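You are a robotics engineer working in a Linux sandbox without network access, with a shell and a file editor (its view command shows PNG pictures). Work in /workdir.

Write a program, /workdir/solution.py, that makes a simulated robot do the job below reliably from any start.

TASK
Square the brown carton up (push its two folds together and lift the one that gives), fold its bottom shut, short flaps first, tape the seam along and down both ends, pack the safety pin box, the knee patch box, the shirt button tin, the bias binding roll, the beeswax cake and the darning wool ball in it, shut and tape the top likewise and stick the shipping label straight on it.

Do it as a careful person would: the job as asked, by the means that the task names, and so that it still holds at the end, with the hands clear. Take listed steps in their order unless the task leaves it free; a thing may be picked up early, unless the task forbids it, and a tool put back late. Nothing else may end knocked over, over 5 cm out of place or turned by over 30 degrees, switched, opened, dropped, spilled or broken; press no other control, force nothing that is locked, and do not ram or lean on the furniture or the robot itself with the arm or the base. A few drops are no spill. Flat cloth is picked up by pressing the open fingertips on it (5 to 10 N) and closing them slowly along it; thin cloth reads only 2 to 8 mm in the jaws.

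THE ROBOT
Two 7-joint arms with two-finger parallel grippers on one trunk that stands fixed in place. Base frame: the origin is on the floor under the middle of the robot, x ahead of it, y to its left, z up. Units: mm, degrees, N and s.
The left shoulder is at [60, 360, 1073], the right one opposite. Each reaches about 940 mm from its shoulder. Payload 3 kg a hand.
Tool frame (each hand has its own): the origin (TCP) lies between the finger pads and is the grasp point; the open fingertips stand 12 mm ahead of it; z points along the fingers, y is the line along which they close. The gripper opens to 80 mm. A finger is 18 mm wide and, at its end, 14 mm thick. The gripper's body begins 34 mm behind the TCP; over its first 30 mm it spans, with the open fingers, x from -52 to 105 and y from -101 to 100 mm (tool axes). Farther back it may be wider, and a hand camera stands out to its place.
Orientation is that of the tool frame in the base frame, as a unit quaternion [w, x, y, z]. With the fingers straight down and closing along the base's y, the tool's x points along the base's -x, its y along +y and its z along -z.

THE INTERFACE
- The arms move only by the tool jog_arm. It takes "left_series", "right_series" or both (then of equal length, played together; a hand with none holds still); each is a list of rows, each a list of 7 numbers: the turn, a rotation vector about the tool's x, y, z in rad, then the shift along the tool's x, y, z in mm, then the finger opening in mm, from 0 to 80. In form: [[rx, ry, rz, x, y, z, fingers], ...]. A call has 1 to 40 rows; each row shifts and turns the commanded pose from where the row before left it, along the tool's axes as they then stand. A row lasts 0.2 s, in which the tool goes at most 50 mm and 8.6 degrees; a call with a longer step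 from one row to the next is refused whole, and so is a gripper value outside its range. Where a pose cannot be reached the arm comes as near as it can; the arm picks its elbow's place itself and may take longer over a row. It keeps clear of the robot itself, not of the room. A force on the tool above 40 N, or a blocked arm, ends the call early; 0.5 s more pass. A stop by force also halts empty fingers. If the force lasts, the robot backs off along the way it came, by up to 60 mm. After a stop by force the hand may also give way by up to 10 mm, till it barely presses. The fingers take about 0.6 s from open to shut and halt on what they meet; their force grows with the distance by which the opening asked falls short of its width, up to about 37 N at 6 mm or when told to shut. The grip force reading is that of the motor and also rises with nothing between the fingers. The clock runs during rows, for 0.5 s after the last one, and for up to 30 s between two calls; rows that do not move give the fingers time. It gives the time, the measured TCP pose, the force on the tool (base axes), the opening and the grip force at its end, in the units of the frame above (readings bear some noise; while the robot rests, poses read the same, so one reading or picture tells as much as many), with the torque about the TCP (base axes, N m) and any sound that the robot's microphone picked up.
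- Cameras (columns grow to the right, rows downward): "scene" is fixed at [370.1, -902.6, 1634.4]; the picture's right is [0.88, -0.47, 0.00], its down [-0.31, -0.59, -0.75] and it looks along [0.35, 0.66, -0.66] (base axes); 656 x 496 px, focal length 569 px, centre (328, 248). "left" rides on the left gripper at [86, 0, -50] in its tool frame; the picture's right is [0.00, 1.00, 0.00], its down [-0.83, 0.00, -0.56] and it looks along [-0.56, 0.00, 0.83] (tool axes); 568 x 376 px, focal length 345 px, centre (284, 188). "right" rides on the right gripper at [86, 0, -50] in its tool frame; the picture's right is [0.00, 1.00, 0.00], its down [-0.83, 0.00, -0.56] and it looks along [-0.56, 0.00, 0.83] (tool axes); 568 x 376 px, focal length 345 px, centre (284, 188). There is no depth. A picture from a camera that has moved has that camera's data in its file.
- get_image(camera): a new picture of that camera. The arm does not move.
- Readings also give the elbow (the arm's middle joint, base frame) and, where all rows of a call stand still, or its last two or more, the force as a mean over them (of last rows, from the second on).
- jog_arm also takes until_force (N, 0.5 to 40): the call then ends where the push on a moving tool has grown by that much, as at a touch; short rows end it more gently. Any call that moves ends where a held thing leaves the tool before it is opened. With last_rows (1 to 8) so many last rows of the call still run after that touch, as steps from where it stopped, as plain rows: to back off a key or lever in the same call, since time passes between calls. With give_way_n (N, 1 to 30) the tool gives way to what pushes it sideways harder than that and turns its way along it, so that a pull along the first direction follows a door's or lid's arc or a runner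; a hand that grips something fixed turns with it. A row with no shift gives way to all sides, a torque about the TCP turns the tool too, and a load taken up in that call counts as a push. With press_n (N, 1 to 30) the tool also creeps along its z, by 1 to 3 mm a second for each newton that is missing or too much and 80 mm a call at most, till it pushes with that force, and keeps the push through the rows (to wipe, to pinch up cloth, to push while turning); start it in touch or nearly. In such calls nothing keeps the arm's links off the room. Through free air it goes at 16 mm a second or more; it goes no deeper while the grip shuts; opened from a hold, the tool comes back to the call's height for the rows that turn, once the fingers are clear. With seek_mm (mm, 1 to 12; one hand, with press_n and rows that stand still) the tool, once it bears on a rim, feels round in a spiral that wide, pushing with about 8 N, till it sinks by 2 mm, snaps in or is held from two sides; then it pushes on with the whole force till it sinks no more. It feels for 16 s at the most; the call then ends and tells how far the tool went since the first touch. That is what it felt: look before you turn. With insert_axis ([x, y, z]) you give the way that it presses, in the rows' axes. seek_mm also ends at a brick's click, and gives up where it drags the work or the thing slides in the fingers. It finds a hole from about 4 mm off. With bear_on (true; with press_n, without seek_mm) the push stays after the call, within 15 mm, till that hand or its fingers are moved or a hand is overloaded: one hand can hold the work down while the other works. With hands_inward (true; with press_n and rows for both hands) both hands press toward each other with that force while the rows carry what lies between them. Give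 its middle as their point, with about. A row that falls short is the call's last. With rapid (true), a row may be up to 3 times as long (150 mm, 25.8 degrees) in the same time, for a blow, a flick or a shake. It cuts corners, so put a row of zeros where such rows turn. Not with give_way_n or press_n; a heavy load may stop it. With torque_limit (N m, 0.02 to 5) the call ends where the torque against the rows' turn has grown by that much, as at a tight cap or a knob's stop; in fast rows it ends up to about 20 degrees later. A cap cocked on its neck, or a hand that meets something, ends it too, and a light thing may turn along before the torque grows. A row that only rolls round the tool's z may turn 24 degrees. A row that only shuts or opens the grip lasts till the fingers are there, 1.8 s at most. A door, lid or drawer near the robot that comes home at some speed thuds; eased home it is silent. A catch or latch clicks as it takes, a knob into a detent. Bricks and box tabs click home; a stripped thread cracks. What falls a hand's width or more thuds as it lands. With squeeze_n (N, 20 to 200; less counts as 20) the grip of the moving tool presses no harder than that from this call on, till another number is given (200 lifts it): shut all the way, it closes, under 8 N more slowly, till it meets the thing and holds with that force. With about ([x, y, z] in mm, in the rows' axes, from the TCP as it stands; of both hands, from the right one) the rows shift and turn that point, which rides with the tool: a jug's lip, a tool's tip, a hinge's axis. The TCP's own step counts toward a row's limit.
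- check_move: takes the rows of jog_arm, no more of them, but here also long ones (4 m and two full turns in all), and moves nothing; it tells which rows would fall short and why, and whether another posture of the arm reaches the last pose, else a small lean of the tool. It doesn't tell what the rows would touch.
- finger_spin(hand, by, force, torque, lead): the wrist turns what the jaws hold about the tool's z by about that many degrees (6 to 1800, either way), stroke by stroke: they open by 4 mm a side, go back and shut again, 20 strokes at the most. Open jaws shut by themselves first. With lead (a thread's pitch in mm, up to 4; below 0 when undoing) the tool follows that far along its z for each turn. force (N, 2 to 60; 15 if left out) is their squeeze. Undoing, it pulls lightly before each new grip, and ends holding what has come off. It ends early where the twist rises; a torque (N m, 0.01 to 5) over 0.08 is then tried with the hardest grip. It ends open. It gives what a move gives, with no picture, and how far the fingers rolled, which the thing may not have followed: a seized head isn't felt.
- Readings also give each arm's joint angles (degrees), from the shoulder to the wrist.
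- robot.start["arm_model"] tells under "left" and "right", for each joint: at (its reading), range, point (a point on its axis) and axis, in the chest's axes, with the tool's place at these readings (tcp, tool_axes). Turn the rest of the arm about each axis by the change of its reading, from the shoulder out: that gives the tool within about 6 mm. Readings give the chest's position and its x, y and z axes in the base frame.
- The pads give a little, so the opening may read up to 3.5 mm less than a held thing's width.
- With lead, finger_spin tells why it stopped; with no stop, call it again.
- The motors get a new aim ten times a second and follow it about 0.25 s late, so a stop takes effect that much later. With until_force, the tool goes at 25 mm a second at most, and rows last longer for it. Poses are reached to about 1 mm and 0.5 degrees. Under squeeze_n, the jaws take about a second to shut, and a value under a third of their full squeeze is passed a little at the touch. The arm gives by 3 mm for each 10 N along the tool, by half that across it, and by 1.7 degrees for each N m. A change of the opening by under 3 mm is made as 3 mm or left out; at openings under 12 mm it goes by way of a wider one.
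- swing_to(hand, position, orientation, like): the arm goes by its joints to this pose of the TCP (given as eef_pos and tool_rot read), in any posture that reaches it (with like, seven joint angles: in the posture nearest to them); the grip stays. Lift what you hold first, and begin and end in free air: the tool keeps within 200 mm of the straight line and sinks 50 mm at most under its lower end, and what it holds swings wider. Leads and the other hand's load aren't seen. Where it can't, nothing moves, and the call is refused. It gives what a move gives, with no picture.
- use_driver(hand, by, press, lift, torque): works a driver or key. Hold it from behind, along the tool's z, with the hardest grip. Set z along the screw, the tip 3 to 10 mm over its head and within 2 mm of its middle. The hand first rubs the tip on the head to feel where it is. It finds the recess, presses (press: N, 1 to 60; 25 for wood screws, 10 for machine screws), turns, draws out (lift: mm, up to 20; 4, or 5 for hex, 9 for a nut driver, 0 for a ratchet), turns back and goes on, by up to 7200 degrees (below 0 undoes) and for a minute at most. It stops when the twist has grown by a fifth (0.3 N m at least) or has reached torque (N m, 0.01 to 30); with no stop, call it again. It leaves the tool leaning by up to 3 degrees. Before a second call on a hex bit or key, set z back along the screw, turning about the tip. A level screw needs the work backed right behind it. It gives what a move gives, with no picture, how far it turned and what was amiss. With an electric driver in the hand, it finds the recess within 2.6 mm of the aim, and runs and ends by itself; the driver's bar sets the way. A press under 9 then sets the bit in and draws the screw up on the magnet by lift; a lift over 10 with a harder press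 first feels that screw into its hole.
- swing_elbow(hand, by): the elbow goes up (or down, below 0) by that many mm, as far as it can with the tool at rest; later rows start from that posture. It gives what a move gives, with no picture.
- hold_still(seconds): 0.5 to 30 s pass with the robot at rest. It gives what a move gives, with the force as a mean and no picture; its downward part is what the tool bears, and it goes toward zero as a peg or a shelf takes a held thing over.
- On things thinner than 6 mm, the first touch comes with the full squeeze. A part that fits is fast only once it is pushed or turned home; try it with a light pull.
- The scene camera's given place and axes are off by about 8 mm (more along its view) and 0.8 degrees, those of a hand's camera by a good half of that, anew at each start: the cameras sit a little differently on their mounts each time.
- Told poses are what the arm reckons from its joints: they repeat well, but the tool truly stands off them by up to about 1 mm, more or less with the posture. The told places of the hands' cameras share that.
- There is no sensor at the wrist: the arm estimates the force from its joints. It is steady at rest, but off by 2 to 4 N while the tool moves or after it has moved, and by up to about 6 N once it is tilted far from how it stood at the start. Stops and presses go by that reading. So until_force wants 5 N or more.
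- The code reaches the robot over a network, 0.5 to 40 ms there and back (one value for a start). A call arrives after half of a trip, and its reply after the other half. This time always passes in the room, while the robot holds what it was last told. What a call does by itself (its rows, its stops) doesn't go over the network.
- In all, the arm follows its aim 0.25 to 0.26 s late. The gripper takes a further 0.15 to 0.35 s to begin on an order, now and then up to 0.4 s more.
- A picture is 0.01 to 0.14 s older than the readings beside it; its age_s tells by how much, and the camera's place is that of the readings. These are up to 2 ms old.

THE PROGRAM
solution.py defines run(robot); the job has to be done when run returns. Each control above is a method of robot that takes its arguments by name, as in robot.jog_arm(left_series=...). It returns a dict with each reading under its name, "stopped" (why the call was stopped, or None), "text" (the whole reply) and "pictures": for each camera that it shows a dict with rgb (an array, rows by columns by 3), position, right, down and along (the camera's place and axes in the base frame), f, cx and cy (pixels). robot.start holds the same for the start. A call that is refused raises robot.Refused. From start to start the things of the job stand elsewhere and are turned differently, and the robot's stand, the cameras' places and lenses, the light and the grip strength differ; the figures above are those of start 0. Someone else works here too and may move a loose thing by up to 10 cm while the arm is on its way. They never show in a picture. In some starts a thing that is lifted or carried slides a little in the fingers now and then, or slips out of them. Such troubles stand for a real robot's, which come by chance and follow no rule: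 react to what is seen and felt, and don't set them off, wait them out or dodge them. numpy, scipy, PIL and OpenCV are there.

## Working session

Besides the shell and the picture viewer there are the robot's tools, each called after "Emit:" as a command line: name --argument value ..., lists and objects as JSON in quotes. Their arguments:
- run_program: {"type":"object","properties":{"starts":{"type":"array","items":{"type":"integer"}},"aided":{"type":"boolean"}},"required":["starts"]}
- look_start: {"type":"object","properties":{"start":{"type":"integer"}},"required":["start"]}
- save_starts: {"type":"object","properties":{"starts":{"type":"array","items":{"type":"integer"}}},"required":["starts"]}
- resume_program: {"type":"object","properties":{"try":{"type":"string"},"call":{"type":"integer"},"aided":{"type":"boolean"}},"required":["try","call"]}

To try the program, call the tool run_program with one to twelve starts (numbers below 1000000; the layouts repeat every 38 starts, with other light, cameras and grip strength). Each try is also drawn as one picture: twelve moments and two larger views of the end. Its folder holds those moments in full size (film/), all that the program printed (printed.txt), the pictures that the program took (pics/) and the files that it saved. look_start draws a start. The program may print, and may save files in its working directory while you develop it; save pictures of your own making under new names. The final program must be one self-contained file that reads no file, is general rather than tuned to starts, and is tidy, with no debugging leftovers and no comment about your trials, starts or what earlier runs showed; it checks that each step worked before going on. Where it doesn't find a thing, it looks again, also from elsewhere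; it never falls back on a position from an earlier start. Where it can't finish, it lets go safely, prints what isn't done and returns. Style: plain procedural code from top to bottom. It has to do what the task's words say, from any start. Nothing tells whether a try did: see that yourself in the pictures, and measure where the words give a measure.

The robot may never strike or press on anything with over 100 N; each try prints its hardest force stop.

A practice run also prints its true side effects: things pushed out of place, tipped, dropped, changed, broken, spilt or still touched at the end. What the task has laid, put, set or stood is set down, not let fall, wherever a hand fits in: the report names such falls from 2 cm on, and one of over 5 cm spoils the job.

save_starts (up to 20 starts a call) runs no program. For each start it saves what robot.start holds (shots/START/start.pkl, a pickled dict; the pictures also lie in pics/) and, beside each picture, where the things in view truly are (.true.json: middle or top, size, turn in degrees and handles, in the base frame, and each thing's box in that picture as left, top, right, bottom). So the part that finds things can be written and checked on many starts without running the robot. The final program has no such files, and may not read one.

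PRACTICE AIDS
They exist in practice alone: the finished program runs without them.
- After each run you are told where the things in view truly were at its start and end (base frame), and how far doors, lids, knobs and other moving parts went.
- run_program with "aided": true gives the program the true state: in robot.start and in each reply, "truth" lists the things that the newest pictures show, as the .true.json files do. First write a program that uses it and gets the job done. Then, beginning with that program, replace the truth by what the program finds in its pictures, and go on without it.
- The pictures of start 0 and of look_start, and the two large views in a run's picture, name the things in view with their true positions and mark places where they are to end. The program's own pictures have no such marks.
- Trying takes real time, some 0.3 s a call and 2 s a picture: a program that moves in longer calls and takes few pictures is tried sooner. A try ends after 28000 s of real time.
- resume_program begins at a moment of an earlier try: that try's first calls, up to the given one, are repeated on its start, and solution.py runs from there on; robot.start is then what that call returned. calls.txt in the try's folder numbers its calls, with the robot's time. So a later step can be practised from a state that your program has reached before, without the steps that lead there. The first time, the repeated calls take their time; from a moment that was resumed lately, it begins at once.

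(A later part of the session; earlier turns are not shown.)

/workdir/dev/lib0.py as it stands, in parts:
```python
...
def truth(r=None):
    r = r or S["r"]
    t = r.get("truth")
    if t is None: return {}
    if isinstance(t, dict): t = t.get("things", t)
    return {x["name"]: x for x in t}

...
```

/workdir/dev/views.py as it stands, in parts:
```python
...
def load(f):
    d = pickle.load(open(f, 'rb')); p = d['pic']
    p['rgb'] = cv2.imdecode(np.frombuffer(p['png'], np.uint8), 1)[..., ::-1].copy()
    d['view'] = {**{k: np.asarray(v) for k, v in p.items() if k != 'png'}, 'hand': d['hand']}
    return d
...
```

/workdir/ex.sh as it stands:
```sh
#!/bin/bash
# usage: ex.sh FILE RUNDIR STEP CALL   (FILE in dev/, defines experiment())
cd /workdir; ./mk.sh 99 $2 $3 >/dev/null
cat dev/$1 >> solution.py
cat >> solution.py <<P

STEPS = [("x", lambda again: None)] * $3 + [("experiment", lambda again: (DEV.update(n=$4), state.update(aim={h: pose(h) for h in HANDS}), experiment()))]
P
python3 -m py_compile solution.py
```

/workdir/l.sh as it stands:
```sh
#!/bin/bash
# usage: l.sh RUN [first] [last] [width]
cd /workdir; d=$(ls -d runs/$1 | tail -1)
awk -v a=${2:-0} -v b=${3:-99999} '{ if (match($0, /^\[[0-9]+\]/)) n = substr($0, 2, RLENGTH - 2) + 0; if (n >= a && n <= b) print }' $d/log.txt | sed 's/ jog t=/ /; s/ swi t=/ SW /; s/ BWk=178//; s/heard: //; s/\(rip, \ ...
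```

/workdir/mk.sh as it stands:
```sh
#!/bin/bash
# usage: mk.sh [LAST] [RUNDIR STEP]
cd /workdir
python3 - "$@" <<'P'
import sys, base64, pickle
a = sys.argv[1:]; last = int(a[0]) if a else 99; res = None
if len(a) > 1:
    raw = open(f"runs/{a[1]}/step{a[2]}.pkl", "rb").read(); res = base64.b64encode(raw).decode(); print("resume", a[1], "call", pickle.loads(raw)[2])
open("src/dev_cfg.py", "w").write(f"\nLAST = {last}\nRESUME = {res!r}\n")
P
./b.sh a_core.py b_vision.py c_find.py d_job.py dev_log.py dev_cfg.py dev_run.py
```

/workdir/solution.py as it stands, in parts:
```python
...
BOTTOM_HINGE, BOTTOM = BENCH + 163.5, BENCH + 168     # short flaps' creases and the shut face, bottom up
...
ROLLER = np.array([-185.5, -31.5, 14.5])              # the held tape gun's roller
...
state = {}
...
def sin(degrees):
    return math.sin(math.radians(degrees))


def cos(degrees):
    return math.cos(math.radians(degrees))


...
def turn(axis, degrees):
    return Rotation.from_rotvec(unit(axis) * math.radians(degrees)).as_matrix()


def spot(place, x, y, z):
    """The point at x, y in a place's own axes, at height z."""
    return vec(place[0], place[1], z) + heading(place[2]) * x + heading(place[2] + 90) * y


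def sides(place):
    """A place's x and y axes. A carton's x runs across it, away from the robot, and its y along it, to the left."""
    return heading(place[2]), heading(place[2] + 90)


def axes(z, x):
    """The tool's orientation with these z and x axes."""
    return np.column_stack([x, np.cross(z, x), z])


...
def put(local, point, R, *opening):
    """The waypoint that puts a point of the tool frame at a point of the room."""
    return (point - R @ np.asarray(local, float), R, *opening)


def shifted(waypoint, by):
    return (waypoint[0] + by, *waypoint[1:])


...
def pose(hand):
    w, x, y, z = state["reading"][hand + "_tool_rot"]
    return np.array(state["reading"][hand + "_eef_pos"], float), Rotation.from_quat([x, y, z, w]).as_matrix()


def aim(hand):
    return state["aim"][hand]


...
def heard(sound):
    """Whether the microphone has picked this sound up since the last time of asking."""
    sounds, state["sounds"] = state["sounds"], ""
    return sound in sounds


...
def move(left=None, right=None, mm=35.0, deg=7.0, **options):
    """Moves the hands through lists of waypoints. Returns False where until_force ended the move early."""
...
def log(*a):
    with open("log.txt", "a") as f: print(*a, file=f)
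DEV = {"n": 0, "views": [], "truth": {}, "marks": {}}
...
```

Emit:
resume_program --try "093_start64" --call 107

```text
start 64: the program ran to its end; ended at 227 s after 3 calls; force stops 0; side effects: kit box back bottom is still touched; kit box front bottom is still touched; kit gun is still touched; picture: runs/100_start64/film.png
truly, at the start (base frame, mm): brown carton middle [703.0, -57.0, 882.0], turned -80.0 degrees; safety pin box middle [926.0, 324.0, 896.0], turned -164.0 degrees; brown carton inside top [664.0, -64.0, 958.0], turned -80.0 degrees; knee patch box middle [836.0, 305.0, 898.0], turned -172.0 degrees; shirt button tin middle [746.0, 287.0, 897.0], turned -164.0 degrees; bias binding roll middle [945.0, 233.0, 899.0], turned -172.0 degrees; beeswax cake middle [854.0, 215.0, 896.0], turned -164.0 degrees; darning wool ball middle [764.0, 197.0, 901.0], turned -172.0 degrees; shipping label middle [699.0, -570.0, 955.0], turned -109.0 degrees; brown carton back bottom flap middle [645.0, -219.0, 891.0], turned to 0.0 degrees (shut 90.0, open 0.0); teal tape gun middle [710.0, -419.0, 909.0], turned 0.0 degrees; brown carton back wall middle [728.0, -205.0, 891.0], turned to 178.0 degrees (shut 90.0, open 0.0); brown carton back top flap middle [811.0, -191.0, 891.0], turned to 0.0 degrees (shut 90.0, open 0.0); brown carton front bottom flap middle [620.0, -71.0, 882.0], turned to 0.0 degrees (shut 90.0, open 0.0); brown carton left bottom flap middle [619.0, -36.0, 888.0], turned to 0.0 degrees (shut 90.0, open 0.0); repair ticket middle [620.0, 510.0, 881.0], turned -90.0 degrees
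truly, at the end (base frame, mm): brown carton middle [525.0, -33.0, 1002.0], turned -79.0 degrees; safety pin box middle [926.0, 324.0, 896.0], turned -164.0 degrees; brown carton inside top [599.0, -18.0, 1042.0], turned -79.0 degrees; knee patch box middle [836.0, 305.0, 898.0], turned -172.0 degrees; shirt button tin middle [746.0, 287.0, 897.0], turned -164.0 degrees; bias binding roll middle [945.0, 233.0, 899.0], turned -172.0 degrees; beeswax cake middle [854.0, 215.0, 896.0], turned -164.0 degrees; darning wool ball middle [764.0, 197.0, 901.0], turned -172.0 degrees; shipping label middle [699.0, -570.0, 955.0], turned -109.0 degrees; brown carton left bottom flap middle [585.0, 55.0, 1043.0], turned to 90.0 degrees (shut 90.0, open 0.0); brown carton left wall middle [578.0, 92.0, 1001.0], turned to 90.1 degrees (shut 90.0, open 0.0); teal tape gun middle [631.0, -163.0, 1154.0], turned -78.0 degrees; brown carton back bottom flap middle [637.0, -9.0, 1049.0], turned to 90.3 degrees (shut 90.0, open 0.0); brown carton front bottom flap middle [561.0, -25.0, 1048.0], turned to 90.3 degrees (shut 90.0, open 0.0); brown carton back wall middle [675.0, -3.0, 1003.0], turned to 89.9 degrees (shut 90.0, open 0.0); brown carton left top flap middle [579.0, 91.0, 921.0], turned to -1.3 degrees (shut 90.0, open 0.0)
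truly, parts that move: brown carton back bottom flap turns from 90 (shut) to 0 (open) degrees: 0 at the start, 0 to 90.3 on the way, 90.3 at the end; brown carton back wall turns from 90 (shut) to 0 (open) degrees: 178 at the start, 89.9 to 178 on the way, 89.9 at the end; brown carton back top flap turns from 90 (shut) to 0 (open) degrees: 0 at the start, 0 to 0 on the way, 0 at the end; brown carton front bottom flap turns from 90 (shut) to 0 (open) degrees: 0 at the start, 0 to 90.3 on the way, 90.3 at the end; brown carton left bottom flap turns from 90 (shut) to 0 (open) degrees: 0 at the start, 0 to 90 on the way, 90 at the end; brown carton left wall turns from 90 (shut) to 0 (open) degrees: 90.1 at the start, 90.1 to 90.1 on the way, 90.1 at the end; brown carton left top flap turns from 90 (shut) to 0 (open) degrees: -1.3 at the start, -1.3 to -1.3 on the way, -1.3 at the end
ALL DONE
```

```bash
cd /workdir; ./l.sh "$(ls runs | tail -1)" 0 999 190
```

```text
==== 4 experiment call 96 cpu 0 [615.  -11.5   4.4]
[108] experiment:1623 225 |l 599,61,1062.5 F=3.2,-2.1,13.3 g=35.0 |r 616,-161,1195.4 F=-4.1,0.9,-2.9 g=21.8 TIGHT r j5=-158
pitch 81 -41
[109] experiment:1625 226 |l 598,61,1062.5 F=2.2,-1.0,13.6 g=35.0 |r 612,-144,1194.9 F=-2.3,-1.4,-2.4 g=21.8 TIGHT r j5=-156
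    a -122 roller at [-1.000e-01 -1.266e+02 -4.120e+01] pitch 80.1
[110] experiment:1625 227 |l 598,62,1062.6 F=1.8,-0.1,13.9 g=35.0 |r 612,-141,1194.7 F=-2.4,-2.4,-1.6 g=21.8 TIGHT r j5=-155 <rip>
    a -118 roller at [   0.  -125.5  -41.4] pitch 79.4
```

```bash
cd /workdir; cat > dev/e55.py <<'P'

def experiment():
    box = BOX; state["gun's home"] = state["tape gun"]; state["opening"]["right"] = 0; state["opening"]["left"] = 36
    state["aim"]["left"] = shifted(aim("left"), -Z * 4)
    across, along = sides(box)
    def roller(a, h, pitch): return put(ROLLER, spot(box, 0, a, BOTTOM + h), axes(across, along * cos(pitch) + Z * sin(pitch)))
    def tell(a):
        p, R = pose("right"); t = DEV["last"].get("teal tape gun")
        log("   a", a, "roller at", np.round((p + R @ ROLLER - spot(box, 0, 0, BOTTOM)) @ np.column_stack([across, along, Z]), 1), t and (t["tilt"], np.round(R.T @ (np.array(t["centre"]) - p), 1)))
    for a in range(-129, -110):
        move(right=[roller(a, -41, 81)], mm=4); tell(a)
        if heard("rip"): return
    for a in (-135, -122, -118, -114, -110):
        move(right=[roller(a, -41, 81)], mm=3); tell(a)
        if heard("rip"): return
P
./ex.sh e55.py 093_start64 4 107; echo "BOX = vec(601.2,-18.3,11.7); np.set_printoptions(suppress=True)" >> solution.py
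```

```text
(no output)
```

Emit:
resume_program --try "093_start64" --call 107 --aided true

```text
start 64: the program ran to its end; ended at 232 s after 10 calls; force stops 0; side effects: kit box back bottom is still touched; kit box front bottom is still touched; kit gun is still touched; picture: runs/101_start64/film.png
truly, at the start (base frame, mm): brown carton middle [703.0, -57.0, 882.0], turned -80.0 degrees; safety pin box middle [926.0, 324.0, 896.0], turned -164.0 degrees; brown carton inside top [664.0, -64.0, 958.0], turned -80.0 degrees; knee patch box middle [836.0, 305.0, 898.0], turned -172.0 degrees; shirt button tin middle [746.0, 287.0, 897.0], turned -164.0 degrees; bias binding roll middle [945.0, 233.0, 899.0], turned -172.0 degrees; beeswax cake middle [854.0, 215.0, 896.0], turned -164.0 degrees; darning wool ball middle [764.0, 197.0, 901.0], turned -172.0 degrees; shipping label middle [699.0, -570.0, 955.0], turned -109.0 degrees; brown carton back bottom flap middle [645.0, -219.0, 891.0], turned to 0.0 degrees (shut 90.0, open 0.0); teal tape gun middle [710.0, -419.0, 909.0], turned 0.0 degrees; brown carton back wall middle [728.0, -205.0, 891.0], turned to 178.0 degrees (shut 90.0, open 0.0); brown carton back top flap middle [811.0, -191.0, 891.0], turned to 0.0 degrees (shut 90.0, open 0.0); brown carton front bottom flap middle [620.0, -71.0, 882.0], turned to 0.0 degrees (shut 90.0, open 0.0); brown carton left bottom flap middle [619.0, -36.0, 888.0], turned to 0.0 degrees (shut 90.0, open 0.0); repair ticket middle [620.0, 510.0, 881.0], turned -90.0 degrees
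truly, at the end (base frame, mm): brown carton middle [525.0, -33.0, 1002.0], turned -79.0 degrees; safety pin box middle [926.0, 324.0, 896.0], turned -164.0 degrees; brown carton inside top [599.0, -18.0, 1042.0], turned -79.0 degrees; knee patch box middle [836.0, 305.0, 898.0], turned -172.0 degrees; shirt button tin middle [746.0, 287.0, 897.0], turned -164.0 degrees; bias binding roll middle [945.0, 233.0, 899.0], turned -172.0 degrees; beeswax cake middle [854.0, 215.0, 896.0], turned -164.0 degrees; darning wool ball middle [764.0, 197.0, 901.0], turned -172.0 degrees; shipping label middle [699.0, -570.0, 955.0], turned -109.0 degrees; brown carton left bottom flap middle [585.0, 55.0, 1043.0], turned to 90.0 degrees (shut 90.0, open 0.0); brown carton left wall middle [578.0, 92.0, 1001.0], turned to 90.1 degrees (shut 90.0, open 0.0); teal tape gun middle [631.0, -165.0, 1154.0], turned -77.0 degrees; brown carton back bottom flap middle [637.0, -9.0, 1049.0], turned to 90.3 degrees (shut 90.0, open 0.0); brown carton front bottom flap middle [562.0, -25.0, 1048.0], turned to 90.3 degrees (shut 90.0, open 0.0); brown carton back wall middle [675.0, -3.0, 1003.0], turned to 89.9 degrees (shut 90.0, open 0.0); brown carton left top flap middle [579.0, 91.0, 921.0], turned to -1.3 degrees (shut 90.0, open 0.0)
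truly, parts that move: brown carton back bottom flap turns from 90 (shut) to 0 (open) degrees: 0 at the start, 0 to 90.3 on the way, 90.3 at the end; brown carton back wall turns from 90 (shut) to 0 (open) degrees: 178 at the start, 89.9 to 178 on the way, 89.9 at the end; brown carton back top flap turns from 90 (shut) to 0 (open) degrees: 0 at the start, 0 to 0 on the way, 0 at the end; brown carton front bottom flap turns from 90 (shut) to 0 (open) degrees: 0 at the start, 0 to 90.3 on the way, 90.3 at the end; brown carton left bottom flap turns from 90 (shut) to 0 (open) degrees: 0 at the start, 0 to 90 on the way, 90 at the end; brown carton left wall turns from 90 (shut) to 0 (open) degrees: 90.1 at the start, 90.1 to 90.1 on the way, 90.1 at the end; brown carton left top flap turns from 90 (shut) to 0 (open) degrees: -1.3 at the start, -1.3 to -1.3 on the way, -1.3 at the end
ALL DONE
```

```bash
cd /workdir; ./l.sh "$(ls runs | tail -1)" 0 999 190 | sed 's/|l [^|]*|/|/; s/TIGHT.*=-15.//' | paste - - | cut -c1-210
```

```text
==== 4 experiment call 96 cpu 0 [615.  -11.5   4.4]	[108] experiment:1623 225 |r 613,-150,1195.1 F=-2.9,1.7,-1.3 g=21.8  C[525, -34, 1002]/-79/90 
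   a -129 roller at [   0.1 -129.7  -41. ] (90, array([-45.4,  17.3,  14.1]))	[109] experiment:1623 226 |r 613,-149,1195.5 F=-2.9,0.8,-2.1 g=21.8 
   a -128 roller at [   0.4 -128.6  -40.6] (90, array([-44.8,  17.4,  13.9]))	[110] experiment:1623 227 |r 613,-149,1195.5 F=-3.0,0.9,-2.1 g=21.8 
   a -127 roller at [   0.4 -128.3  -40.6] (90, array([-44.8,  17.5,  13.9]))	[111] experiment:1623 227 |r 613,-148,1195.3 F=-2.8,1.6,-1.9 g=21.8 
   a -126 roller at [   0.3 -127.2  -40.8] (90, array([-45.7,  17.8,  14.2]))	[112] experiment:1623 228 |r 613,-147,1194.9 F=-2.4,0.9,-2.8 g=21.8 
   a -125 roller at [   0.2 -126.7  -41.2] (90, array([-45.4,  17.7,  14.4]))	[113] experiment:1623 229 |r 612,-146,1195.6 F=-2.8,0.5,-2.6 g=21.8 
   a -124 roller at [  -0.3 -126.1  -40.5] (90, array([-45. ,  17.4,  14.3]))	[114] experiment:1623 230 |r 612,-145,1195.8 F=-3.4,-0.3,-2.5 g=21.8 
   a -123 roller at [   0.1 -126.2  -40.3] (90, array([-45.4,  17.9,  13.8]))	[115] experiment:1623 230 |r 612,-144,1195.1 F=-2.2,0.3,-2.8 g=21.8  C[524, -33, 1002]/-79/90 
   a -122 roller at [  -0.2 -126.3  -41. ] (90, array([-44.9,  18. ,  14.4]))	[116] experiment:1623 231 |r 613,-144,1196.1 F=-1.9,-1.8,-2.7 g=21.8  C[525, -33, 1002]/-79/90 
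   a -121 roller at [   0.5 -125.7  -40.1] (90, array([-44.8,  17.5,  14.4]))	[117] experiment:1623 232 |r 612,-143,1195.5 F=-1.9,-1.3,-1.7 g=21.8  <rip>
   a -120 roller at [   0.6 -125.6  -40.6] (90, array([-45.3,  17.7,  14. ]))	
```

```bash
cd /workdir; ./l.sh 094_start64 0 999 200 | sed 's/|l [^|]*|/|/' | head -24; echo; ./l.sh 095_start64 0 999 190 | grep -v "^a " | sed 's/|l [^|]*|/|/' | head -9; head -3 runs/095_start64/calls.txt; sed -n 105,112p runs/095_start64/calls.txt | cut -c1-200;  ./l.sh 093_start67 103 112 200 | sed 's/|l [^|]*|/|/'; python3 -c "
import pickle
for r in ('093_start64','094_start64','095_start64'): print(pickle.load(open(f'runs/{r}/truth.pkl','rb')).get('teal tape gun'))"
```

```text
==== 4 experiment call 96 cpu 1 [615.  -11.5   4.4]
[114] experiment:1616 233 |r 608,-121,1286.9 F=-4.1,2.7,-3.0 g=21.8
[115] put_gun_back:1121 240 |r 664,-436,964.2 F=-0.4,-1.4,-3.3 g=21.8
[116] put_gun_back:1122 241 |r 664,-436,924.9 F=0.2,-0.4,0.0 g=21.8
[117] put_gun_back:1123 243 |r 664,-436,924.2 F=0.6,-0.3,0.6 g=49.8
[118] put_gun_back:1125 245 |r 664,-435,1174.6 F=0.8,-0.7,-0.2 g=49.8
[119] experiment:1618 SW 247 |r 649,-249,1087.8 F=0.1,1.5,0.2 g=49.8 q=-9,24,-0,100,69,101,52
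[120] experiment:1618 photo right 

==== 4 experiment call 96 cpu 1 [615.  -11.5   4.4]
[108] experiment:1620 225 |r 614,-149,1194.8 F=-2.8,1.0,-2.0 g=21.8 TIGHT r j5=-157 C[525, -34, 1002]/-79/90 
[109] experiment:1620 226 |r 614,-148,1195.7 F=-2.4,2.2,-2.8 g=21.8 TIGHT r j5=-156
[110] experiment:1620 227 |r 614,-148,1195.6 F=-2.3,2.0,-2.7 g=21.8 TIGHT r j5=-156
[111] experiment:1620 228 |r 613,-147,1195.1 F=-2.9,1.0,-2.0 g=21.8 TIGHT r j5=-156
[112] experiment:1620 228 |r 613,-146,1194.8 F=-2.3,0.8,-2.3 g=21.8 TIGHT r j5=-156
[113] experiment:1620 229 |r 612,-146,1195.1 F=-2.0,-0.2,-2.1 g=21.8 TIGHT r j5=-156 C[524, -34, 1002]/-79/90 
[114] experiment:1620 230 |r 613,-144,1194.9 F=-2.9,-1.9,-2.7 g=21.8 TIGHT r j5=-155 C[525, -33, 1002]/-79/90 
[115] experiment:1620 230 |r 613,-143,1195.4 F=-2.5,-2.2,-2.3 g=21.8
1 5.2 s swing_to
2 5.2 s get_image
3 7.3 s swing_to
105 215.0 s jog_arm
106 216.8 s jog_arm
107 224.0 s jog_arm
108 225.3 s jog_arm
109 226.0 s jog_arm
110 226.8 s jog_arm
111 227.5 s jog_arm
112 228.2 s jog_arm
[103] take_gun:1110 204 |r 670,-285,923.8 F=-0.1,-0.1,0.6 g=21.8
[104] take_gun:1113 206 |r 670,-286,1054.1 F=0.0,-0.6,-3.6 g=21.8
[105] run_tape:1153 214 |r 639,-103,1195.2 F=-0.7,-2.2,-4.2 g=21.8 TIGHT r j5=-159
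[106] press:1146 215 |r 636,-93,1194.6 F=0.6,-2.0,-5.5 g=21.8 TIGHT r j5=-157
[107] press:1146 215 |r 635,-89,1194.7 F=0.0,-1.3,-4.8 g=21.8 TIGHT r j5=-157
[108] press:1146 216 |r 634,-86,1194.1 F=-0.2,-4.7,-3.5 g=21.8 TIGHT r j5=-156
[109] press:1146 217 |r 634,-84,1194.4 F=0.6,-5.5,-4.3 g=21.8 TIGHT r j5=-156
[110] press:1146 218 |r 634,-84,1194.6 F=1.6,-5.5,-3.5 g=21.8 TIGHT r j5=-156
[111] run_tape:1156 222 |r 627,-61,1256.6 F=-0.5,-1.5,-6.4 g=21.8
TROUBLE the tape did not take on the right wall ['do:1494', 'tape_bottom:1420', 'tape_seam:1231', 'run_tape:1157']
None
None
{'name': 'teal tape gun', 'centre': [634.0, -156.0, 1192.0], 'size': [307.0, 125.0, 58.0], 'yaw': -59.0, 'tilt': 95, 'foot_top_z': [1027.0, 1357.0], 'handles': [[620.0, -121.0, 1279.0]]}
```

```bash
cd /workdir; cat > dev/e56.py <<'P'

def experiment():
    box = BOX; state["gun's home"] = state["tape gun"]; state["opening"]["right"] = 0; state["opening"]["left"] = 36
    state["aim"]["left"] = shifted(aim("left"), -Z * 4)
    across, along = sides(box)
    def roller(a, h, pitch, roll=0, b=0):
        return put(ROLLER, spot(box, b, a, BOTTOM + h), axes(across, along * cos(pitch) + Z * sin(pitch)) @ turn(Y, roll))
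    def tell(a):
        p, R = pose("right"); t = DEV["last"].get("teal tape gun")
        log("   a", a, "roller at", np.round((p + R @ ROLLER - spot(box, 0, 0, BOTTOM)) @ np.column_stack([across, along, Z]), 1), t and (t["tilt"], np.round(R.T @ (np.array(t["centre"]) - p), 1)))
    for v in VARIANTS:
        log("variant", v); log("")
        for a in (-135, -122, -118, -114, -110, -135):
            move(right=[roller(a, -41, 81, *v)], mm=3); tell(a)
            if heard("rip"): return
P
./ex.sh e56.py 093_start64 4 107; echo "BOX = vec(601.2,-18.3,11.7); np.set_printoptions(suppress=True); VARIANTS=[(5,16),(0,16),(5,0),(0,0)]" >> solution.py
```

```text
(no output)
```

Emit:
resume_program --try "093_start64" --call 107 --aided true

```text
start 64: the program ran to its end; ended at 258 s after 24 calls; force stops 0; side effects: kit box back bottom is still touched; kit box front bottom is still touched; kit gun is still touched; picture: runs/102_start64/film.png
truly, at the start (base frame, mm): brown carton middle [703.0, -57.0, 882.0], turned -80.0 degrees; safety pin box middle [926.0, 324.0, 896.0], turned -164.0 degrees; brown carton inside top [664.0, -64.0, 958.0], turned -80.0 degrees; knee patch box middle [836.0, 305.0, 898.0], turned -172.0 degrees; shirt button tin middle [746.0, 287.0, 897.0], turned -164.0 degrees; bias binding roll middle [945.0, 233.0, 899.0], turned -172.0 degrees; beeswax cake middle [854.0, 215.0, 896.0], turned -164.0 degrees; darning wool ball middle [764.0, 197.0, 901.0], turned -172.0 degrees; shipping label middle [699.0, -570.0, 955.0], turned -109.0 degrees; brown carton back bottom flap middle [645.0, -219.0, 891.0], turned to 0.0 degrees (shut 90.0, open 0.0); teal tape gun middle [710.0, -419.0, 909.0],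 turned 0.0 degrees; brown carton back wall middle [728.0, -205.0, 891.0], turned to 178.0 degrees (shut 90.0, open 0.0); brown carton back top flap middle [811.0, -191.0, 891.0], turned to 0.0 degrees (shut 90.0, open 0.0); brown carton front bottom flap middle [620.0, -71.0, 882.0], turned to 0.0 degrees (shut 90.0, open 0.0); brown carton left bottom flap middle [619.0, -36.0, 888.0], turned to 0.0 degrees (shut 90.0, open 0.0); repair ticket middle [620.0, 510.0, 881.0], turned -90.0 degrees
truly, at the end (base frame, mm): brown carton middle [525.0, -34.0, 1002.0], turned -79.0 degrees; safety pin box middle [926.0, 324.0, 896.0], turned -164.0 degrees; brown carton inside top [600.0, -18.0, 1042.0], turned -79.0 degrees; knee patch box middle [836.0, 305.0, 898.0], turned -172.0 degrees; shirt button tin middle [746.0, 287.0, 897.0], turned -164.0 degrees; bias binding roll middle [945.0, 233.0, 899.0], turned -172.0 degrees; beeswax cake middle [854.0, 215.0, 896.0], turned -164.0 degrees; darning wool ball middle [764.0, 197.0, 901.0], turned -172.0 degrees; shipping label middle [699.0, -570.0, 955.0], turned -109.0 degrees; brown carton left bottom flap middle [585.0, 54.0, 1043.0], turned to 90.0 degrees (shut 90.0, open 0.0); brown carton left wall middle [578.0, 91.0, 1001.0], turned to 90.1 degrees (shut 90.0, open 0.0); teal tape gun middle [633.0, -175.0, 1151.0], turned -83.0 degrees; brown carton back bottom flap middle [638.0, -10.0, 1048.0], turned to 90.3 degrees (shut 90.0, open 0.0); brown carton front bottom flap middle [562.0, -26.0, 1048.0], turned to 90.3 degrees (shut 90.0, open 0.0); brown carton back wall middle [676.0, -3.0, 1003.0], turned to 89.9 degrees (shut 90.0, open 0.0); brown carton left top flap middle [579.0, 91.0, 921.0], turned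 to -1.3 degrees (shut 90.0, open 0.0)
truly, parts that move: brown carton back bottom flap turns from 90 (shut) to 0 (open) degrees: 0 at the start, 0 to 90.3 on the way, 90.3 at the end; brown carton back wall turns from 90 (shut) to 0 (open) degrees: 178 at the start, 89.9 to 178 on the way, 89.9 at the end; brown carton back top flap turns from 90 (shut) to 0 (open) degrees: 0 at the start, 0 to 0 on the way, 0 at the end; brown carton front bottom flap turns from 90 (shut) to 0 (open) degrees: 0 at the start, 0 to 90.3 on the way, 90.3 at the end; brown carton left bottom flap turns from 90 (shut) to 0 (open) degrees: 0 at the start, 0 to 90 on the way, 90 at the end; brown carton left wall turns from 90 (shut) to 0 (open) degrees: 90.1 at the start, 90.1 to 90.1 on the way, 90.1 at the end; brown carton left top flap turns from 90 (shut) to 0 (open) degrees: -1.3 at the start, -1.3 to -1.3 on the way, -1.3 at the end
ALL DONE
```

```bash
cd /workdir; ./l.sh "$(ls runs | tail -1)" 0 999 190 | sed 's/|l [^|]*|/|/; s/TIGHT.*=-1[56].//' | tail -n +2 | paste - - | cut -c1-210
```

```text
variant (5, 16)	
[108] experiment:1626 225 |r 615,-156,1193.4 F=-3.5,1.2,-2.3 g=21.8  C[525, -34, 1002]/-79/90 	   a -135 roller at [  16.7 -135.4  -40.7] (95, array([-45.1,  17.5,  14.3]))
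[109] experiment:1626 226 |r 612,-144,1193.2 F=-2.1,-2.0,-2.5 g=21.8  C[524, -34, 1002]/-79/90 	   a -122 roller at [  16.1 -126.5  -40.9] (95, array([-45.4,  17.5,  14.4]))
[110] experiment:1626 227 |r 612,-142,1192.8 F=-1.8,-3.1,-1.7 g=21.8  C[525, -33, 1002]/-79/90 	   a -118 roller at [  16.4 -125.6  -41.3] (95, array([-45.3,  17.9,  14.6]))
[111] experiment:1626 228 |r 611,-138,1193.2 F=-1.6,-4.2,-2.2 g=21.8 	   a -114 roller at [  16.5 -123.9  -40.9] (95, array([-44.9,  18. ,  14. ]))
[112] experiment:1626 229 |r 611,-134,1193.1 F=-1.3,-4.0,-2.3 g=22.4 	   a -110 roller at [  17.2 -120.1  -40.9] (95, array([-45. ,  18.9,  14.3]))
[113] experiment:1626 232 |r 614,-156,1193.0 F=-3.3,3.7,-1.6 g=21.8  C[525, -34, 1002]/-79/90 	   a -135 roller at [  16.2 -134.9  -41.1] (95, array([-45.8,  17.9,  13.8]))
variant (0, 16)	
[114] experiment:1626 233 |r 630,-152,1195.4 F=-3.5,2.0,-3.1 g=21.8 	   a -135 roller at [  15.6 -135.8  -40.7] (90, array([-45.9,  17.9,  14.2]))
[115] experiment:1626 235 |r 628,-141,1194.7 F=-2.3,-1.0,-2.5 g=21.8 	   a -122 roller at [  16.7 -125.9  -41.4] (90, array([-45.3,  17.2,  13.9]))
[116] experiment:1626 236 |r 628,-137,1195.2 F=-1.7,-3.7,-2.1 g=21.8  C[525, -33, 1002]/-79/90 	   a -118 roller at [  17.  -124.8  -40.9] (90, array([-45.3,  18.2,  14.1]))
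[117] experiment:1626 237 |r 627,-134,1194.9 F=-1.3,-6.0,-2.6 g=22.1 	   a -114 roller at [  17.4 -122.9  -41.1] (90, array([-45.3,  18.5,  14.5]))
[118] experiment:1626 238 |r 626,-130,1195.2 F=-1.3,-4.9,-1.7 g=22.4 	   a -110 roller at [  17.5 -119.5  -40.8] (90, array([-45.8,  18.8,  14.2]))
[119] experiment:1626 240 |r 630,-152,1194.8 F=-3.6,2.9,-2.4 g=21.8  C[525, -34, 1002]/-79/90 	   a -135 roller at [  16.4 -134.1  -41.3] (90, array([-46.2,  17.9,  14.1]))
variant (5, 0)	
[120] experiment:1626 243 |r 599,-158,1193.3 F=-1.3,0.5,-1.5 g=21.8 	   a -135 roller at [  -0.  -134.2  -41. ] (94, array([-46. ,  17.4,  14.3]))
[121] experiment:1626 244 |r 597,-146,1193.3 F=-3.0,-1.9,-3.0 g=21.8  C[525, -33, 1002]/-79/90 	   a -122 roller at [   0.2 -125.7  -41. ] (94, array([-46.5,  18.2,  14.2]))
[122] experiment:1626 245 |r 596,-143,1193.1 F=-1.0,-4.2,-1.4 g=21.8 	   a -118 roller at [   0.1 -124.9  -41.1] (95, array([-46.7,  17.9,  14.2]))
[123] experiment:1626 246 |r 595,-140,1193.2 F=-0.7,-5.5,-2.1 g=22.1 	   a -114 roller at [   0.4 -122.8  -40.9] (95, array([-46. ,  18.6,  13.8]))
[124] experiment:1626 247 |r 595,-136,1193.0 F=-0.9,-5.5,-1.4 g=22.4 	   a -110 roller at [   0.9 -119.   -41.1] (94, array([-46. ,  19.5,  13.9]))
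[125] experiment:1626 250 |r 599,-157,1193.7 F=-3.6,3.5,-2.9 g=21.8  C[525, -34, 1002]/-79/90 	   a -135 roller at [   0.  -133.5  -40.6] (94, array([-47.3,  17.7,  13.2]))
variant (0, 0)	
[126] experiment:1626 251 |r 614,-153,1195.8 F=-4.8,1.3,-2.2 g=21.8 	   a -135 roller at [   0.7 -132.7  -40.3] (89, array([-47.3,  18.1,  13.5]))
[127] experiment:1626 253 |r 612,-142,1195.2 F=-2.9,-1.4,-2.2 g=21.8  C[525, -33, 1002]/-79/90 	   a -122 roller at [   0.9 -125.3  -40.9] (89, array([-47.1,  18. ,  13.4]))
[128] experiment:1626 254 |r 613,-139,1194.9 F=-1.3,-4.4,-2.2 g=21.8 	   a -118 roller at [   1.6 -124.3  -41.2] (89, array([-47.1,  17.9,  13.2]))
[129] experiment:1626 255 |r 611,-136,1195.4 F=-0.7,-5.4,-2.4 g=22.1	   a -114 roller at [   1.7 -122.1  -40.6] (90, array([-46.9,  17.9,  13.3]))
[130] experiment:1626 256 |r 611,-131,1195.1 F=-2.0,-5.4,-2.8 g=22.4	   a -110 roller at [   1.6 -117.8  -40.9] (89, array([-46.8,  19.2,  13.6]))
[131] experiment:1626 258 |r 615,-153,1195.4 F=-4.1,3.5,-3.3 g=21.8  C[525, -34, 1002]/-79/90 	   a -135 roller at [   0.9 -132.5  -40.7] (89, array([-47.8,  18. ,  13.3]))
```

```bash
cd /workdir; sed -i 's/roller(a, -41, 81, \*v)/roller(a, -41, *v)/' dev/e56.py; ./ex.sh e56.py 093_start64 4 107; echo "BOX = vec(601.2,-18.3,11.7); np.set_printoptions(suppress=True); VARIANTS=[(81,5,16),(78,0,0),(87,5,16),(87,0,0),(92,0,0)]" >> solution.py
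```

```text
(no output)
```

Emit:
resume_program --try "093_start64" --call 107 --aided true

```text
start 64: the program ran to its end; ended at 236 s after 9 calls; force stops 0; side effects: kit box back bottom is still touched; kit box front bottom is still touched; kit gun is still touched; picture: runs/103_start64/film.png
truly, at the start (base frame, mm): brown carton middle [703.0, -57.0, 882.0], turned -80.0 degrees; safety pin box middle [926.0, 324.0, 896.0], turned -164.0 degrees; brown carton inside top [664.0, -64.0, 958.0], turned -80.0 degrees; knee patch box middle [836.0, 305.0, 898.0], turned -172.0 degrees; shirt button tin middle [746.0, 287.0, 897.0], turned -164.0 degrees; bias binding roll middle [945.0, 233.0, 899.0], turned -172.0 degrees; beeswax cake middle [854.0, 215.0, 896.0], turned -164.0 degrees; darning wool ball middle [764.0, 197.0, 901.0], turned -172.0 degrees; shipping label middle [699.0, -570.0, 955.0], turned -109.0 degrees; brown carton back bottom flap middle [645.0, -219.0, 891.0], turned to 0.0 degrees (shut 90.0, open 0.0); teal tape gun middle [710.0, -419.0, 909.0], turned 0.0 degrees; brown carton back wall middle [728.0, -205.0, 891.0], turned to 178.0 degrees (shut 90.0, open 0.0); brown carton back top flap middle [811.0, -191.0, 891.0], turned to 0.0 degrees (shut 90.0, open 0.0); brown carton front bottom flap middle [620.0, -71.0, 882.0], turned to 0.0 degrees (shut 90.0, open 0.0); brown carton left bottom flap middle [619.0, -36.0, 888.0], turned to 0.0 degrees (shut 90.0, open 0.0); repair ticket middle [620.0, 510.0, 881.0], turned -90.0 degrees
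truly, at the end (base frame, mm): brown carton middle [525.0, -33.0, 1002.0], turned -79.0 degrees; safety pin box middle [926.0, 324.0, 896.0], turned -164.0 degrees; brown carton inside top [599.0, -17.0, 1043.0], turned -79.0 degrees; knee patch box middle [836.0, 305.0, 898.0], turned -172.0 degrees; shirt button tin middle [746.0, 287.0, 897.0], turned -164.0 degrees; bias binding roll middle [945.0, 233.0, 899.0], turned -172.0 degrees; beeswax cake middle [854.0, 215.0, 896.0], turned -164.0 degrees; darning wool ball middle [764.0, 197.0, 901.0], turned -172.0 degrees; shipping label middle [699.0, -570.0, 955.0], turned -109.0 degrees; brown carton left bottom flap middle [585.0, 55.0, 1043.0], turned to 90.0 degrees (shut 90.0, open 0.0); brown carton left wall middle [578.0, 92.0, 1001.0], turned to 90.1 degrees (shut 90.0, open 0.0); teal tape gun middle [629.0, -155.0, 1155.0], turned -78.0 degrees; brown carton back bottom flap middle [637.0, -9.0, 1049.0], turned to 90.3 degrees (shut 90.0, open 0.0); brown carton front bottom flap middle [562.0, -25.0, 1048.0], turned to 90.3 degrees (shut 90.0, open 0.0); brown carton back wall middle [675.0, -2.0, 1004.0], turned to 89.9 degrees (shut 90.0, open 0.0); brown carton left top flap middle [579.0, 91.0, 921.0], turned to -1.3 degrees (shut 90.0, open 0.0)
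truly, parts that move: brown carton back bottom flap turns from 90 (shut) to 0 (open) degrees: 0 at the start, 0 to 90.3 on the way, 90.3 at the end; brown carton back wall turns from 90 (shut) to 0 (open) degrees: 178 at the start, 89.9 to 178 on the way, 89.9 at the end; brown carton back top flap turns from 90 (shut) to 0 (open) degrees: 0 at the start, 0 to 0 on the way, 0 at the end; brown carton front bottom flap turns from 90 (shut) to 0 (open) degrees: 0 at the start, 0 to 90.3 on the way, 90.3 at the end; brown carton left bottom flap turns from 90 (shut) to 0 (open) degrees: 0 at the start, 0 to 90 on the way, 90 at the end; brown carton left wall turns from 90 (shut) to 0 (open) degrees: 90.1 at the start, 90.1 to 90.1 on the way, 90.1 at the end; brown carton left top flap turns from 90 (shut) to 0 (open) degrees: -1.3 at the start, -1.3 to -1.3 on the way, -1.3 at the end
ALL DONE
```

```bash
cd /workdir; ./l.sh "$(ls runs | tail -1)" 0 999 190 | sed 's/|l [^|]*|/|/; s/ experiment:[0-9]*//; s/C\[[^ ]* [^ ]* [^ ]*//' | tail -n +2 | paste - - | cut -c1-180
```

```text
variant (81, 5, 16)	
[108] 225 |r 614,-156,1193.3 F=-3.4,1.2,-2.0 g=21.8 TIGHT r j5=-164  	   a -135 roller at [  15.7 -135.2  -40.8] (95, array([-45.1,  17.7,  14.3]))
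[109] 227 |r 612,-144,1193.2 F=-2.4,-1.2,-2.9 g=21.8 TIGHT r j5=-162  	   a -122 roller at [  16.  -126.5  -40.9] (95, array([-45.4,  17.7,  14.4]))
[110] 228 |r 612,-141,1192.4 F=-2.5,-3.0,-1.2 g=21.8 TIGHT r j5=-161  	   a -118 roller at [  16.8 -125.7  -41.7] (95, array([-44.9,  17.4,  14.5]))
[111] 228 |r 611,-138,1192.7 F=-1.7,-4.6,-1.9 g=21.8 TIGHT r j5=-160	   a -114 roller at [  16.6 -123.9  -41.4] (95, array([-45.4,  17.8,  14.3]))
[112] 229 |r 610,-134,1192.9 F=-2.0,-3.9,-2.2 g=22.4 TIGHT r j5=-160	   a -110 roller at [  16.5 -120.3  -41.1] (95, array([-44.9,  18.8,  15. ]))
[113] 232 |r 614,-156,1193.8 F=-3.6,3.8,-1.7 g=21.8 TIGHT r j5=-164  	   a -135 roller at [  16.1 -134.9  -40.3] (95, array([-45.6,  17.9,  13.8]))
variant (78, 0, 0)	
[114] 233 |r 612,-145,1195.0 F=-1.9,1.0,-3.3 g=21.8 TIGHT r j5=-157	   a -135 roller at [   0.5 -134.6  -40.9] (90, array([-45.9,  18.1,  14.3]))
[115] 235 |r 611,-134,1194.5 F=-1.7,-1.0,-2.8 g=21.8	   a -122 roller at [   1.5 -125.8  -41.3] (90, array([-45.8,  18. ,  14.6]))
[116] 236 |r 610,-131,1194.9 F=-1.3,-3.6,-2.7 g=21.8 <rip>  	   a -118 roller at [   0.5 -124.8  -40.8] (90, array([-45.3,  17.5,  14. ]))
```

```bash
cd /workdir; cat > dev/e57.py <<'P'

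def experiment():
    box = BOX; state["gun's home"] = state["tape gun"]; state["opening"]["right"] = 0; state["opening"]["left"] = 36
    state["aim"]["left"] = shifted(aim("left"), -Z * 4)
    across, along = sides(box)
    def roller(a, h, pitch, roll=0, b=0):
        return put(ROLLER, spot(box, b, a, BOTTOM + h), axes(across, along * cos(pitch) + Z * sin(pitch)) @ turn(Y, roll))
    def tell(a):
        p, R = pose("right"); t = DEV["last"].get("teal tape gun")
        log("   a", a, "roller at", np.round((p + R @ ROLLER - spot(box, 0, 0, BOTTOM)) @ np.column_stack([across, along, Z]), 1), t and (t["tilt"], np.round(R.T @ (np.array(t["centre"]) - p), 1)))
    for v in VARIANTS:
        log("variant", v); log("")
        for a, h in ((-135, -41), (-116, -41), (-116, -31), (-116, -21), (-116, -11), (-116, -4), (-124, 6), (-140, 20), (-140, -41)):
            move(right=[roller(a, h, *v)], mm=4); tell(a)
        if heard("rip"): return
P
./ex.sh e57.py 093_start64 4 107; echo "BOX = vec(601.2,-18.3,11.7); np.set_printoptions(suppress=True); VARIANTS=[(81,5,16),(81,0,16),(81,5,0),(81,0,0)]" >> solution.py
```

```text
(no output)
```

Emit:
resume_program --try "093_start64" --call 107 --aided true

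```text
start 64: the program ran to its end; ended at 267 s after 27 calls; force stops 0; side effects: kit box back bottom is still touched; kit box front bottom is still touched; kit gun is still touched; picture: runs/104_start64/film.png
truly, at the start (base frame, mm): brown carton middle [703.0, -57.0, 882.0], turned -80.0 degrees; safety pin box middle [926.0, 324.0, 896.0], turned -164.0 degrees; brown carton inside top [664.0, -64.0, 958.0], turned -80.0 degrees; knee patch box middle [836.0, 305.0, 898.0], turned -172.0 degrees; shirt button tin middle [746.0, 287.0, 897.0], turned -164.0 degrees; bias binding roll middle [945.0, 233.0, 899.0], turned -172.0 degrees; beeswax cake middle [854.0, 215.0, 896.0], turned -164.0 degrees; darning wool ball middle [764.0, 197.0, 901.0], turned -172.0 degrees; shipping label middle [699.0, -570.0, 955.0], turned -109.0 degrees; brown carton back bottom flap middle [645.0, -219.0, 891.0], turned to 0.0 degrees (shut 90.0, open 0.0); teal tape gun middle [710.0, -419.0, 909.0], turned 0.0 degrees; brown carton back wall middle [728.0, -205.0, 891.0], turned to 178.0 degrees (shut 90.0, open 0.0); brown carton back top flap middle [811.0, -191.0, 891.0], turned to 0.0 degrees (shut 90.0, open 0.0); brown carton front bottom flap middle [620.0, -71.0, 882.0], turned to 0.0 degrees (shut 90.0, open 0.0); brown carton left bottom flap middle [619.0, -36.0, 888.0], turned to 0.0 degrees (shut 90.0, open 0.0); repair ticket middle [620.0, 510.0, 881.0], turned -90.0 degrees
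truly, at the end (base frame, mm): brown carton middle [525.0, -34.0, 1002.0], turned -79.0 degrees; safety pin box middle [926.0, 324.0, 896.0], turned -164.0 degrees; brown carton inside top [600.0, -18.0, 1042.0], turned -79.0 degrees; knee patch box middle [836.0, 305.0, 898.0], turned -172.0 degrees; shirt button tin middle [746.0, 287.0, 897.0], turned -164.0 degrees; bias binding roll middle [945.0, 233.0, 899.0], turned -172.0 degrees; beeswax cake middle [854.0, 215.0, 896.0], turned -164.0 degrees; darning wool ball middle [764.0, 197.0, 901.0], turned -172.0 degrees; shipping label middle [699.0, -570.0, 955.0], turned -109.0 degrees; brown carton left bottom flap middle [585.0, 54.0, 1043.0], turned to 90.0 degrees (shut 90.0, open 0.0); brown carton left wall middle [578.0, 91.0, 1001.0], turned to 90.0 degrees (shut 90.0, open 0.0); teal tape gun middle [625.0, -183.0, 1151.0], turned -49.0 degrees; brown carton back bottom flap middle [638.0, -10.0, 1048.0], turned to 90.3 degrees (shut 90.0, open 0.0); brown carton front bottom flap middle [562.0, -26.0, 1048.0], turned to 90.3 degrees (shut 90.0, open 0.0); brown carton back wall middle [675.0, -3.0, 1003.0], turned to 89.9 degrees (shut 90.0, open 0.0); brown carton left top flap middle [579.0, 91.0, 921.0], turned to -1.3 degrees (shut 90.0, open 0.0)
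truly, parts that move: brown carton back bottom flap turns from 90 (shut) to 0 (open) degrees: 0 at the start, 0 to 90.3 on the way, 90.3 at the end; brown carton back wall turns from 90 (shut) to 0 (open) degrees: 178 at the start, 89.9 to 178 on the way, 89.9 at the end; brown carton back top flap turns from 90 (shut) to 0 (open) degrees: 0 at the start, 0 to 0 on the way, 0 at the end; brown carton front bottom flap turns from 90 (shut) to 0 (open) degrees: 0 at the start, 0 to 90.3 on the way, 90.3 at the end; brown carton left bottom flap turns from 90 (shut) to 0 (open) degrees: 0 at the start, 0 to 90 on the way, 90 at the end; brown carton left wall turns from 90 (shut) to 0 (open) degrees: 90.1 at the start, 90 to 90.1 on the way, 90 at the end; brown carton left top flap turns from 90 (shut) to 0 (open) degrees: -1.3 at the start, -1.3 to -1.3 on the way, -1.3 at the end
ALL DONE
```

```bash
cd /workdir; ./l.sh "$(ls runs | tail -1)" 0 999 190 | sed 's/|l [^|]*|/|/; s/ experiment:[0-9]*//; s/C\[[^ ]* [^ ]* [^ ]*//; s/TIGHT r j5=-1..//' | tail -n +2 | paste - - | cut -c1-160
```

```text
variant (81, 5, 16)	
[108] 225 |r 615,-156,1193.7 F=-3.4,1.7,-1.8 g=21.8   	   a -135 roller at [  16.6 -135.5  -40.4] (95, array([-45.5,  17.5,  14.5]))
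[109] 226 |r 612,-140,1193.1 F=-1.8,-3.9,-2.1 g=21.8   	   a -116 roller at [  16.8 -125.4  -41. ] (95, array([-44.6,  17.3,  14.5]))
[110] 227 |r 612,-140,1203.4 F=-2.2,-2.3,-3.0 g=21.8 	   a -116 roller at [  16.4 -124.4  -30.8] (95, array([-44.9,  17.6,  14.7]))
[111] 229 |r 612,-139,1212.9 F=-1.5,-3.7,-2.7 g=21.8   	   a -116 roller at [  17.  -124.3  -21.2] (95, array([-45.5,  18. ,  14.2]))
[112] 230 |r 612,-139,1222.9 F=-2.9,-3.8,-3.5 g=21.8 	   a -116 roller at [  16.9 -123.8  -11.3] (95, array([-45.4,  18.2,  14.2]))
[113] 231 |r 612,-139,1229.7 F=-1.7,-1.8,-4.4 g=21.8 	   a -116 roller at [  17.1 -123.6   -4.5] (95, array([-45.2,  18.1,  14. ]))
[114] 232 |r 613,-145,1240.0 F=-3.6,2.0,-2.5 g=21.8   	   a -124 roller at [  16.5 -123.9    5.9] (95, array([-44.8,  17.9,  13.8]))
[115] 234 |r 616,-161,1254.4 F=-3.3,2.1,-2.9 g=21.8 	   a -140 roller at [  16.2 -139.9   20.2] (95, array([-45.2,  18.1,  14.5]))
[116] 238 |r 617,-160,1192.3 F=-2.7,2.4,-2.2 g=21.8 	   a -140 roller at [  17.3 -140.1  -41.9] (95, array([-45.2,  18.3,  14.5]))
variant (81, 0, 16)	
[117] 239 |r 631,-152,1194.0 F=-4.2,1.7,-2.2 g=21.8 	   a -135 roller at [  18.2 -134.7  -42. ] (90, array([-45.4,  17.5,  13.8]))
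[118] 241 |r 629,-135,1194.3 F=-2.6,-5.3,-2.2 g=21.8  	   a -116 roller at [  18.5 -124.4  -41.8] (90, array([-45.6,  17.9,  13.9]))
[119] 242 |r 628,-136,1203.7 F=-1.9,-1.9,-3.8 g=21.8	   a -116 roller at [  17.7 -124.2  -32.4] (90, array([-44.9,  17.8,  14.8]))
[120] 243 |r 628,-135,1213.6 F=-1.2,-4.3,-2.9 g=21.8  	   a -116 roller at [  17.7 -124.   -22.5] (90, array([-44.8,  18. ,  14.7]))
[121] 244 |r 629,-135,1224.9 F=-1.3,-3.0,-4.5 g=21.8	   a -116 roller at [  18.1 -123.6  -11.2] (90, array([-45. ,  17.4,  14.5]))
[122] 245 |r 628,-135,1231.5 F=-1.5,-2.3,-3.3 g=21.8	   a -116 roller at [  17.7 -123.5   -4.6] (90, array([-45.7,  18.2,  13.8]))
[123] 246 |r 629,-141,1241.6 F=-1.9,1.2,-4.2 g=21.8  	   a -124 roller at [  17.5 -123.5    5.5] (90, array([-44.9,  17.7,  13.9]))
[124] 248 |r 633,-156,1255.7 F=-2.9,2.3,-2.9 g=21.8	   a -140 roller at [  17.6 -139.6   19.6] (90, array([-45.1,  17.9,  13.6]))
[125] 252 |r 632,-157,1193.8 F=-3.5,3.2,-2.3 g=21.8 	   a -140 roller at [  17.  -140.   -42.3] (90, array([-45.1,  17.4,  14. ]))
variant (81, 5, 0)	
[126] 254 |r 600,-159,1192.7 F=-3.3,3.3,-2.3 g=21.8 	   a -135 roller at [   0.3 -136.4  -41.6] (95, array([-45.5,  17.1,  13.9]))
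[127] 256 |r 597,-142,1191.6 F=-3.1,-4.3,-2.1 g=21.8  <rip>  	   a -116 roller at [   1.7 -124.8  -42.6] (95, array([-45.1,  17.7,  14.1]))
[128] 257 |r 597,-142,1201.9 F=-1.5,-3.9,-3.6 g=21.8  <rip>	   a -116 roller at [   2.  -124.1  -32.1] (95, array([-45.6,  18. ,  14.4]))
[129] 258 |r 597,-142,1212.0 F=-2.4,-1.9,-3.4 g=21.8   	   a -116 roller at [   2.1 -123.9  -22. ] (95, array([-45.7,  18.2,  14.3]))
[130] 259 |r 597,-142,1221.5 F=-1.7,-3.1,-3.8 g=21.8  <rip>	   a -116 roller at [   1.8 -123.8  -12.6] (95, array([-45.1,  18.1,  14.4]))
[131] 260 |r 596,-142,1228.8 F=-1.4,-2.3,-3.9 g=21.8   	   a -116 roller at [   1.7 -123.5   -5.2] (95, array([-45.3,  17.4,  14. ]))
[132] 261 |r 597,-148,1239.2 F=-2.1,3.2,-3.3 g=21.8   	   a -124 roller at [   1.1 -123.9    5.1] (95, array([-45. ,  17.7,  14.1]))
[133] 263 |r 601,-163,1253.4 F=-3.5,2.4,-4.1 g=21.8 	   a -140 roller at [   1.9 -139.9   19.3] (95, array([-45.3,  18.2,  14.1]))
[134] 267 |r 602,-163,1191.7 F=-2.7,2.3,-2.5 g=21.8  <snap>	   a -140 roller at [   2.8 -139.8  -42.4] (95, array([-45.5,  17.4,  14.4]))
```

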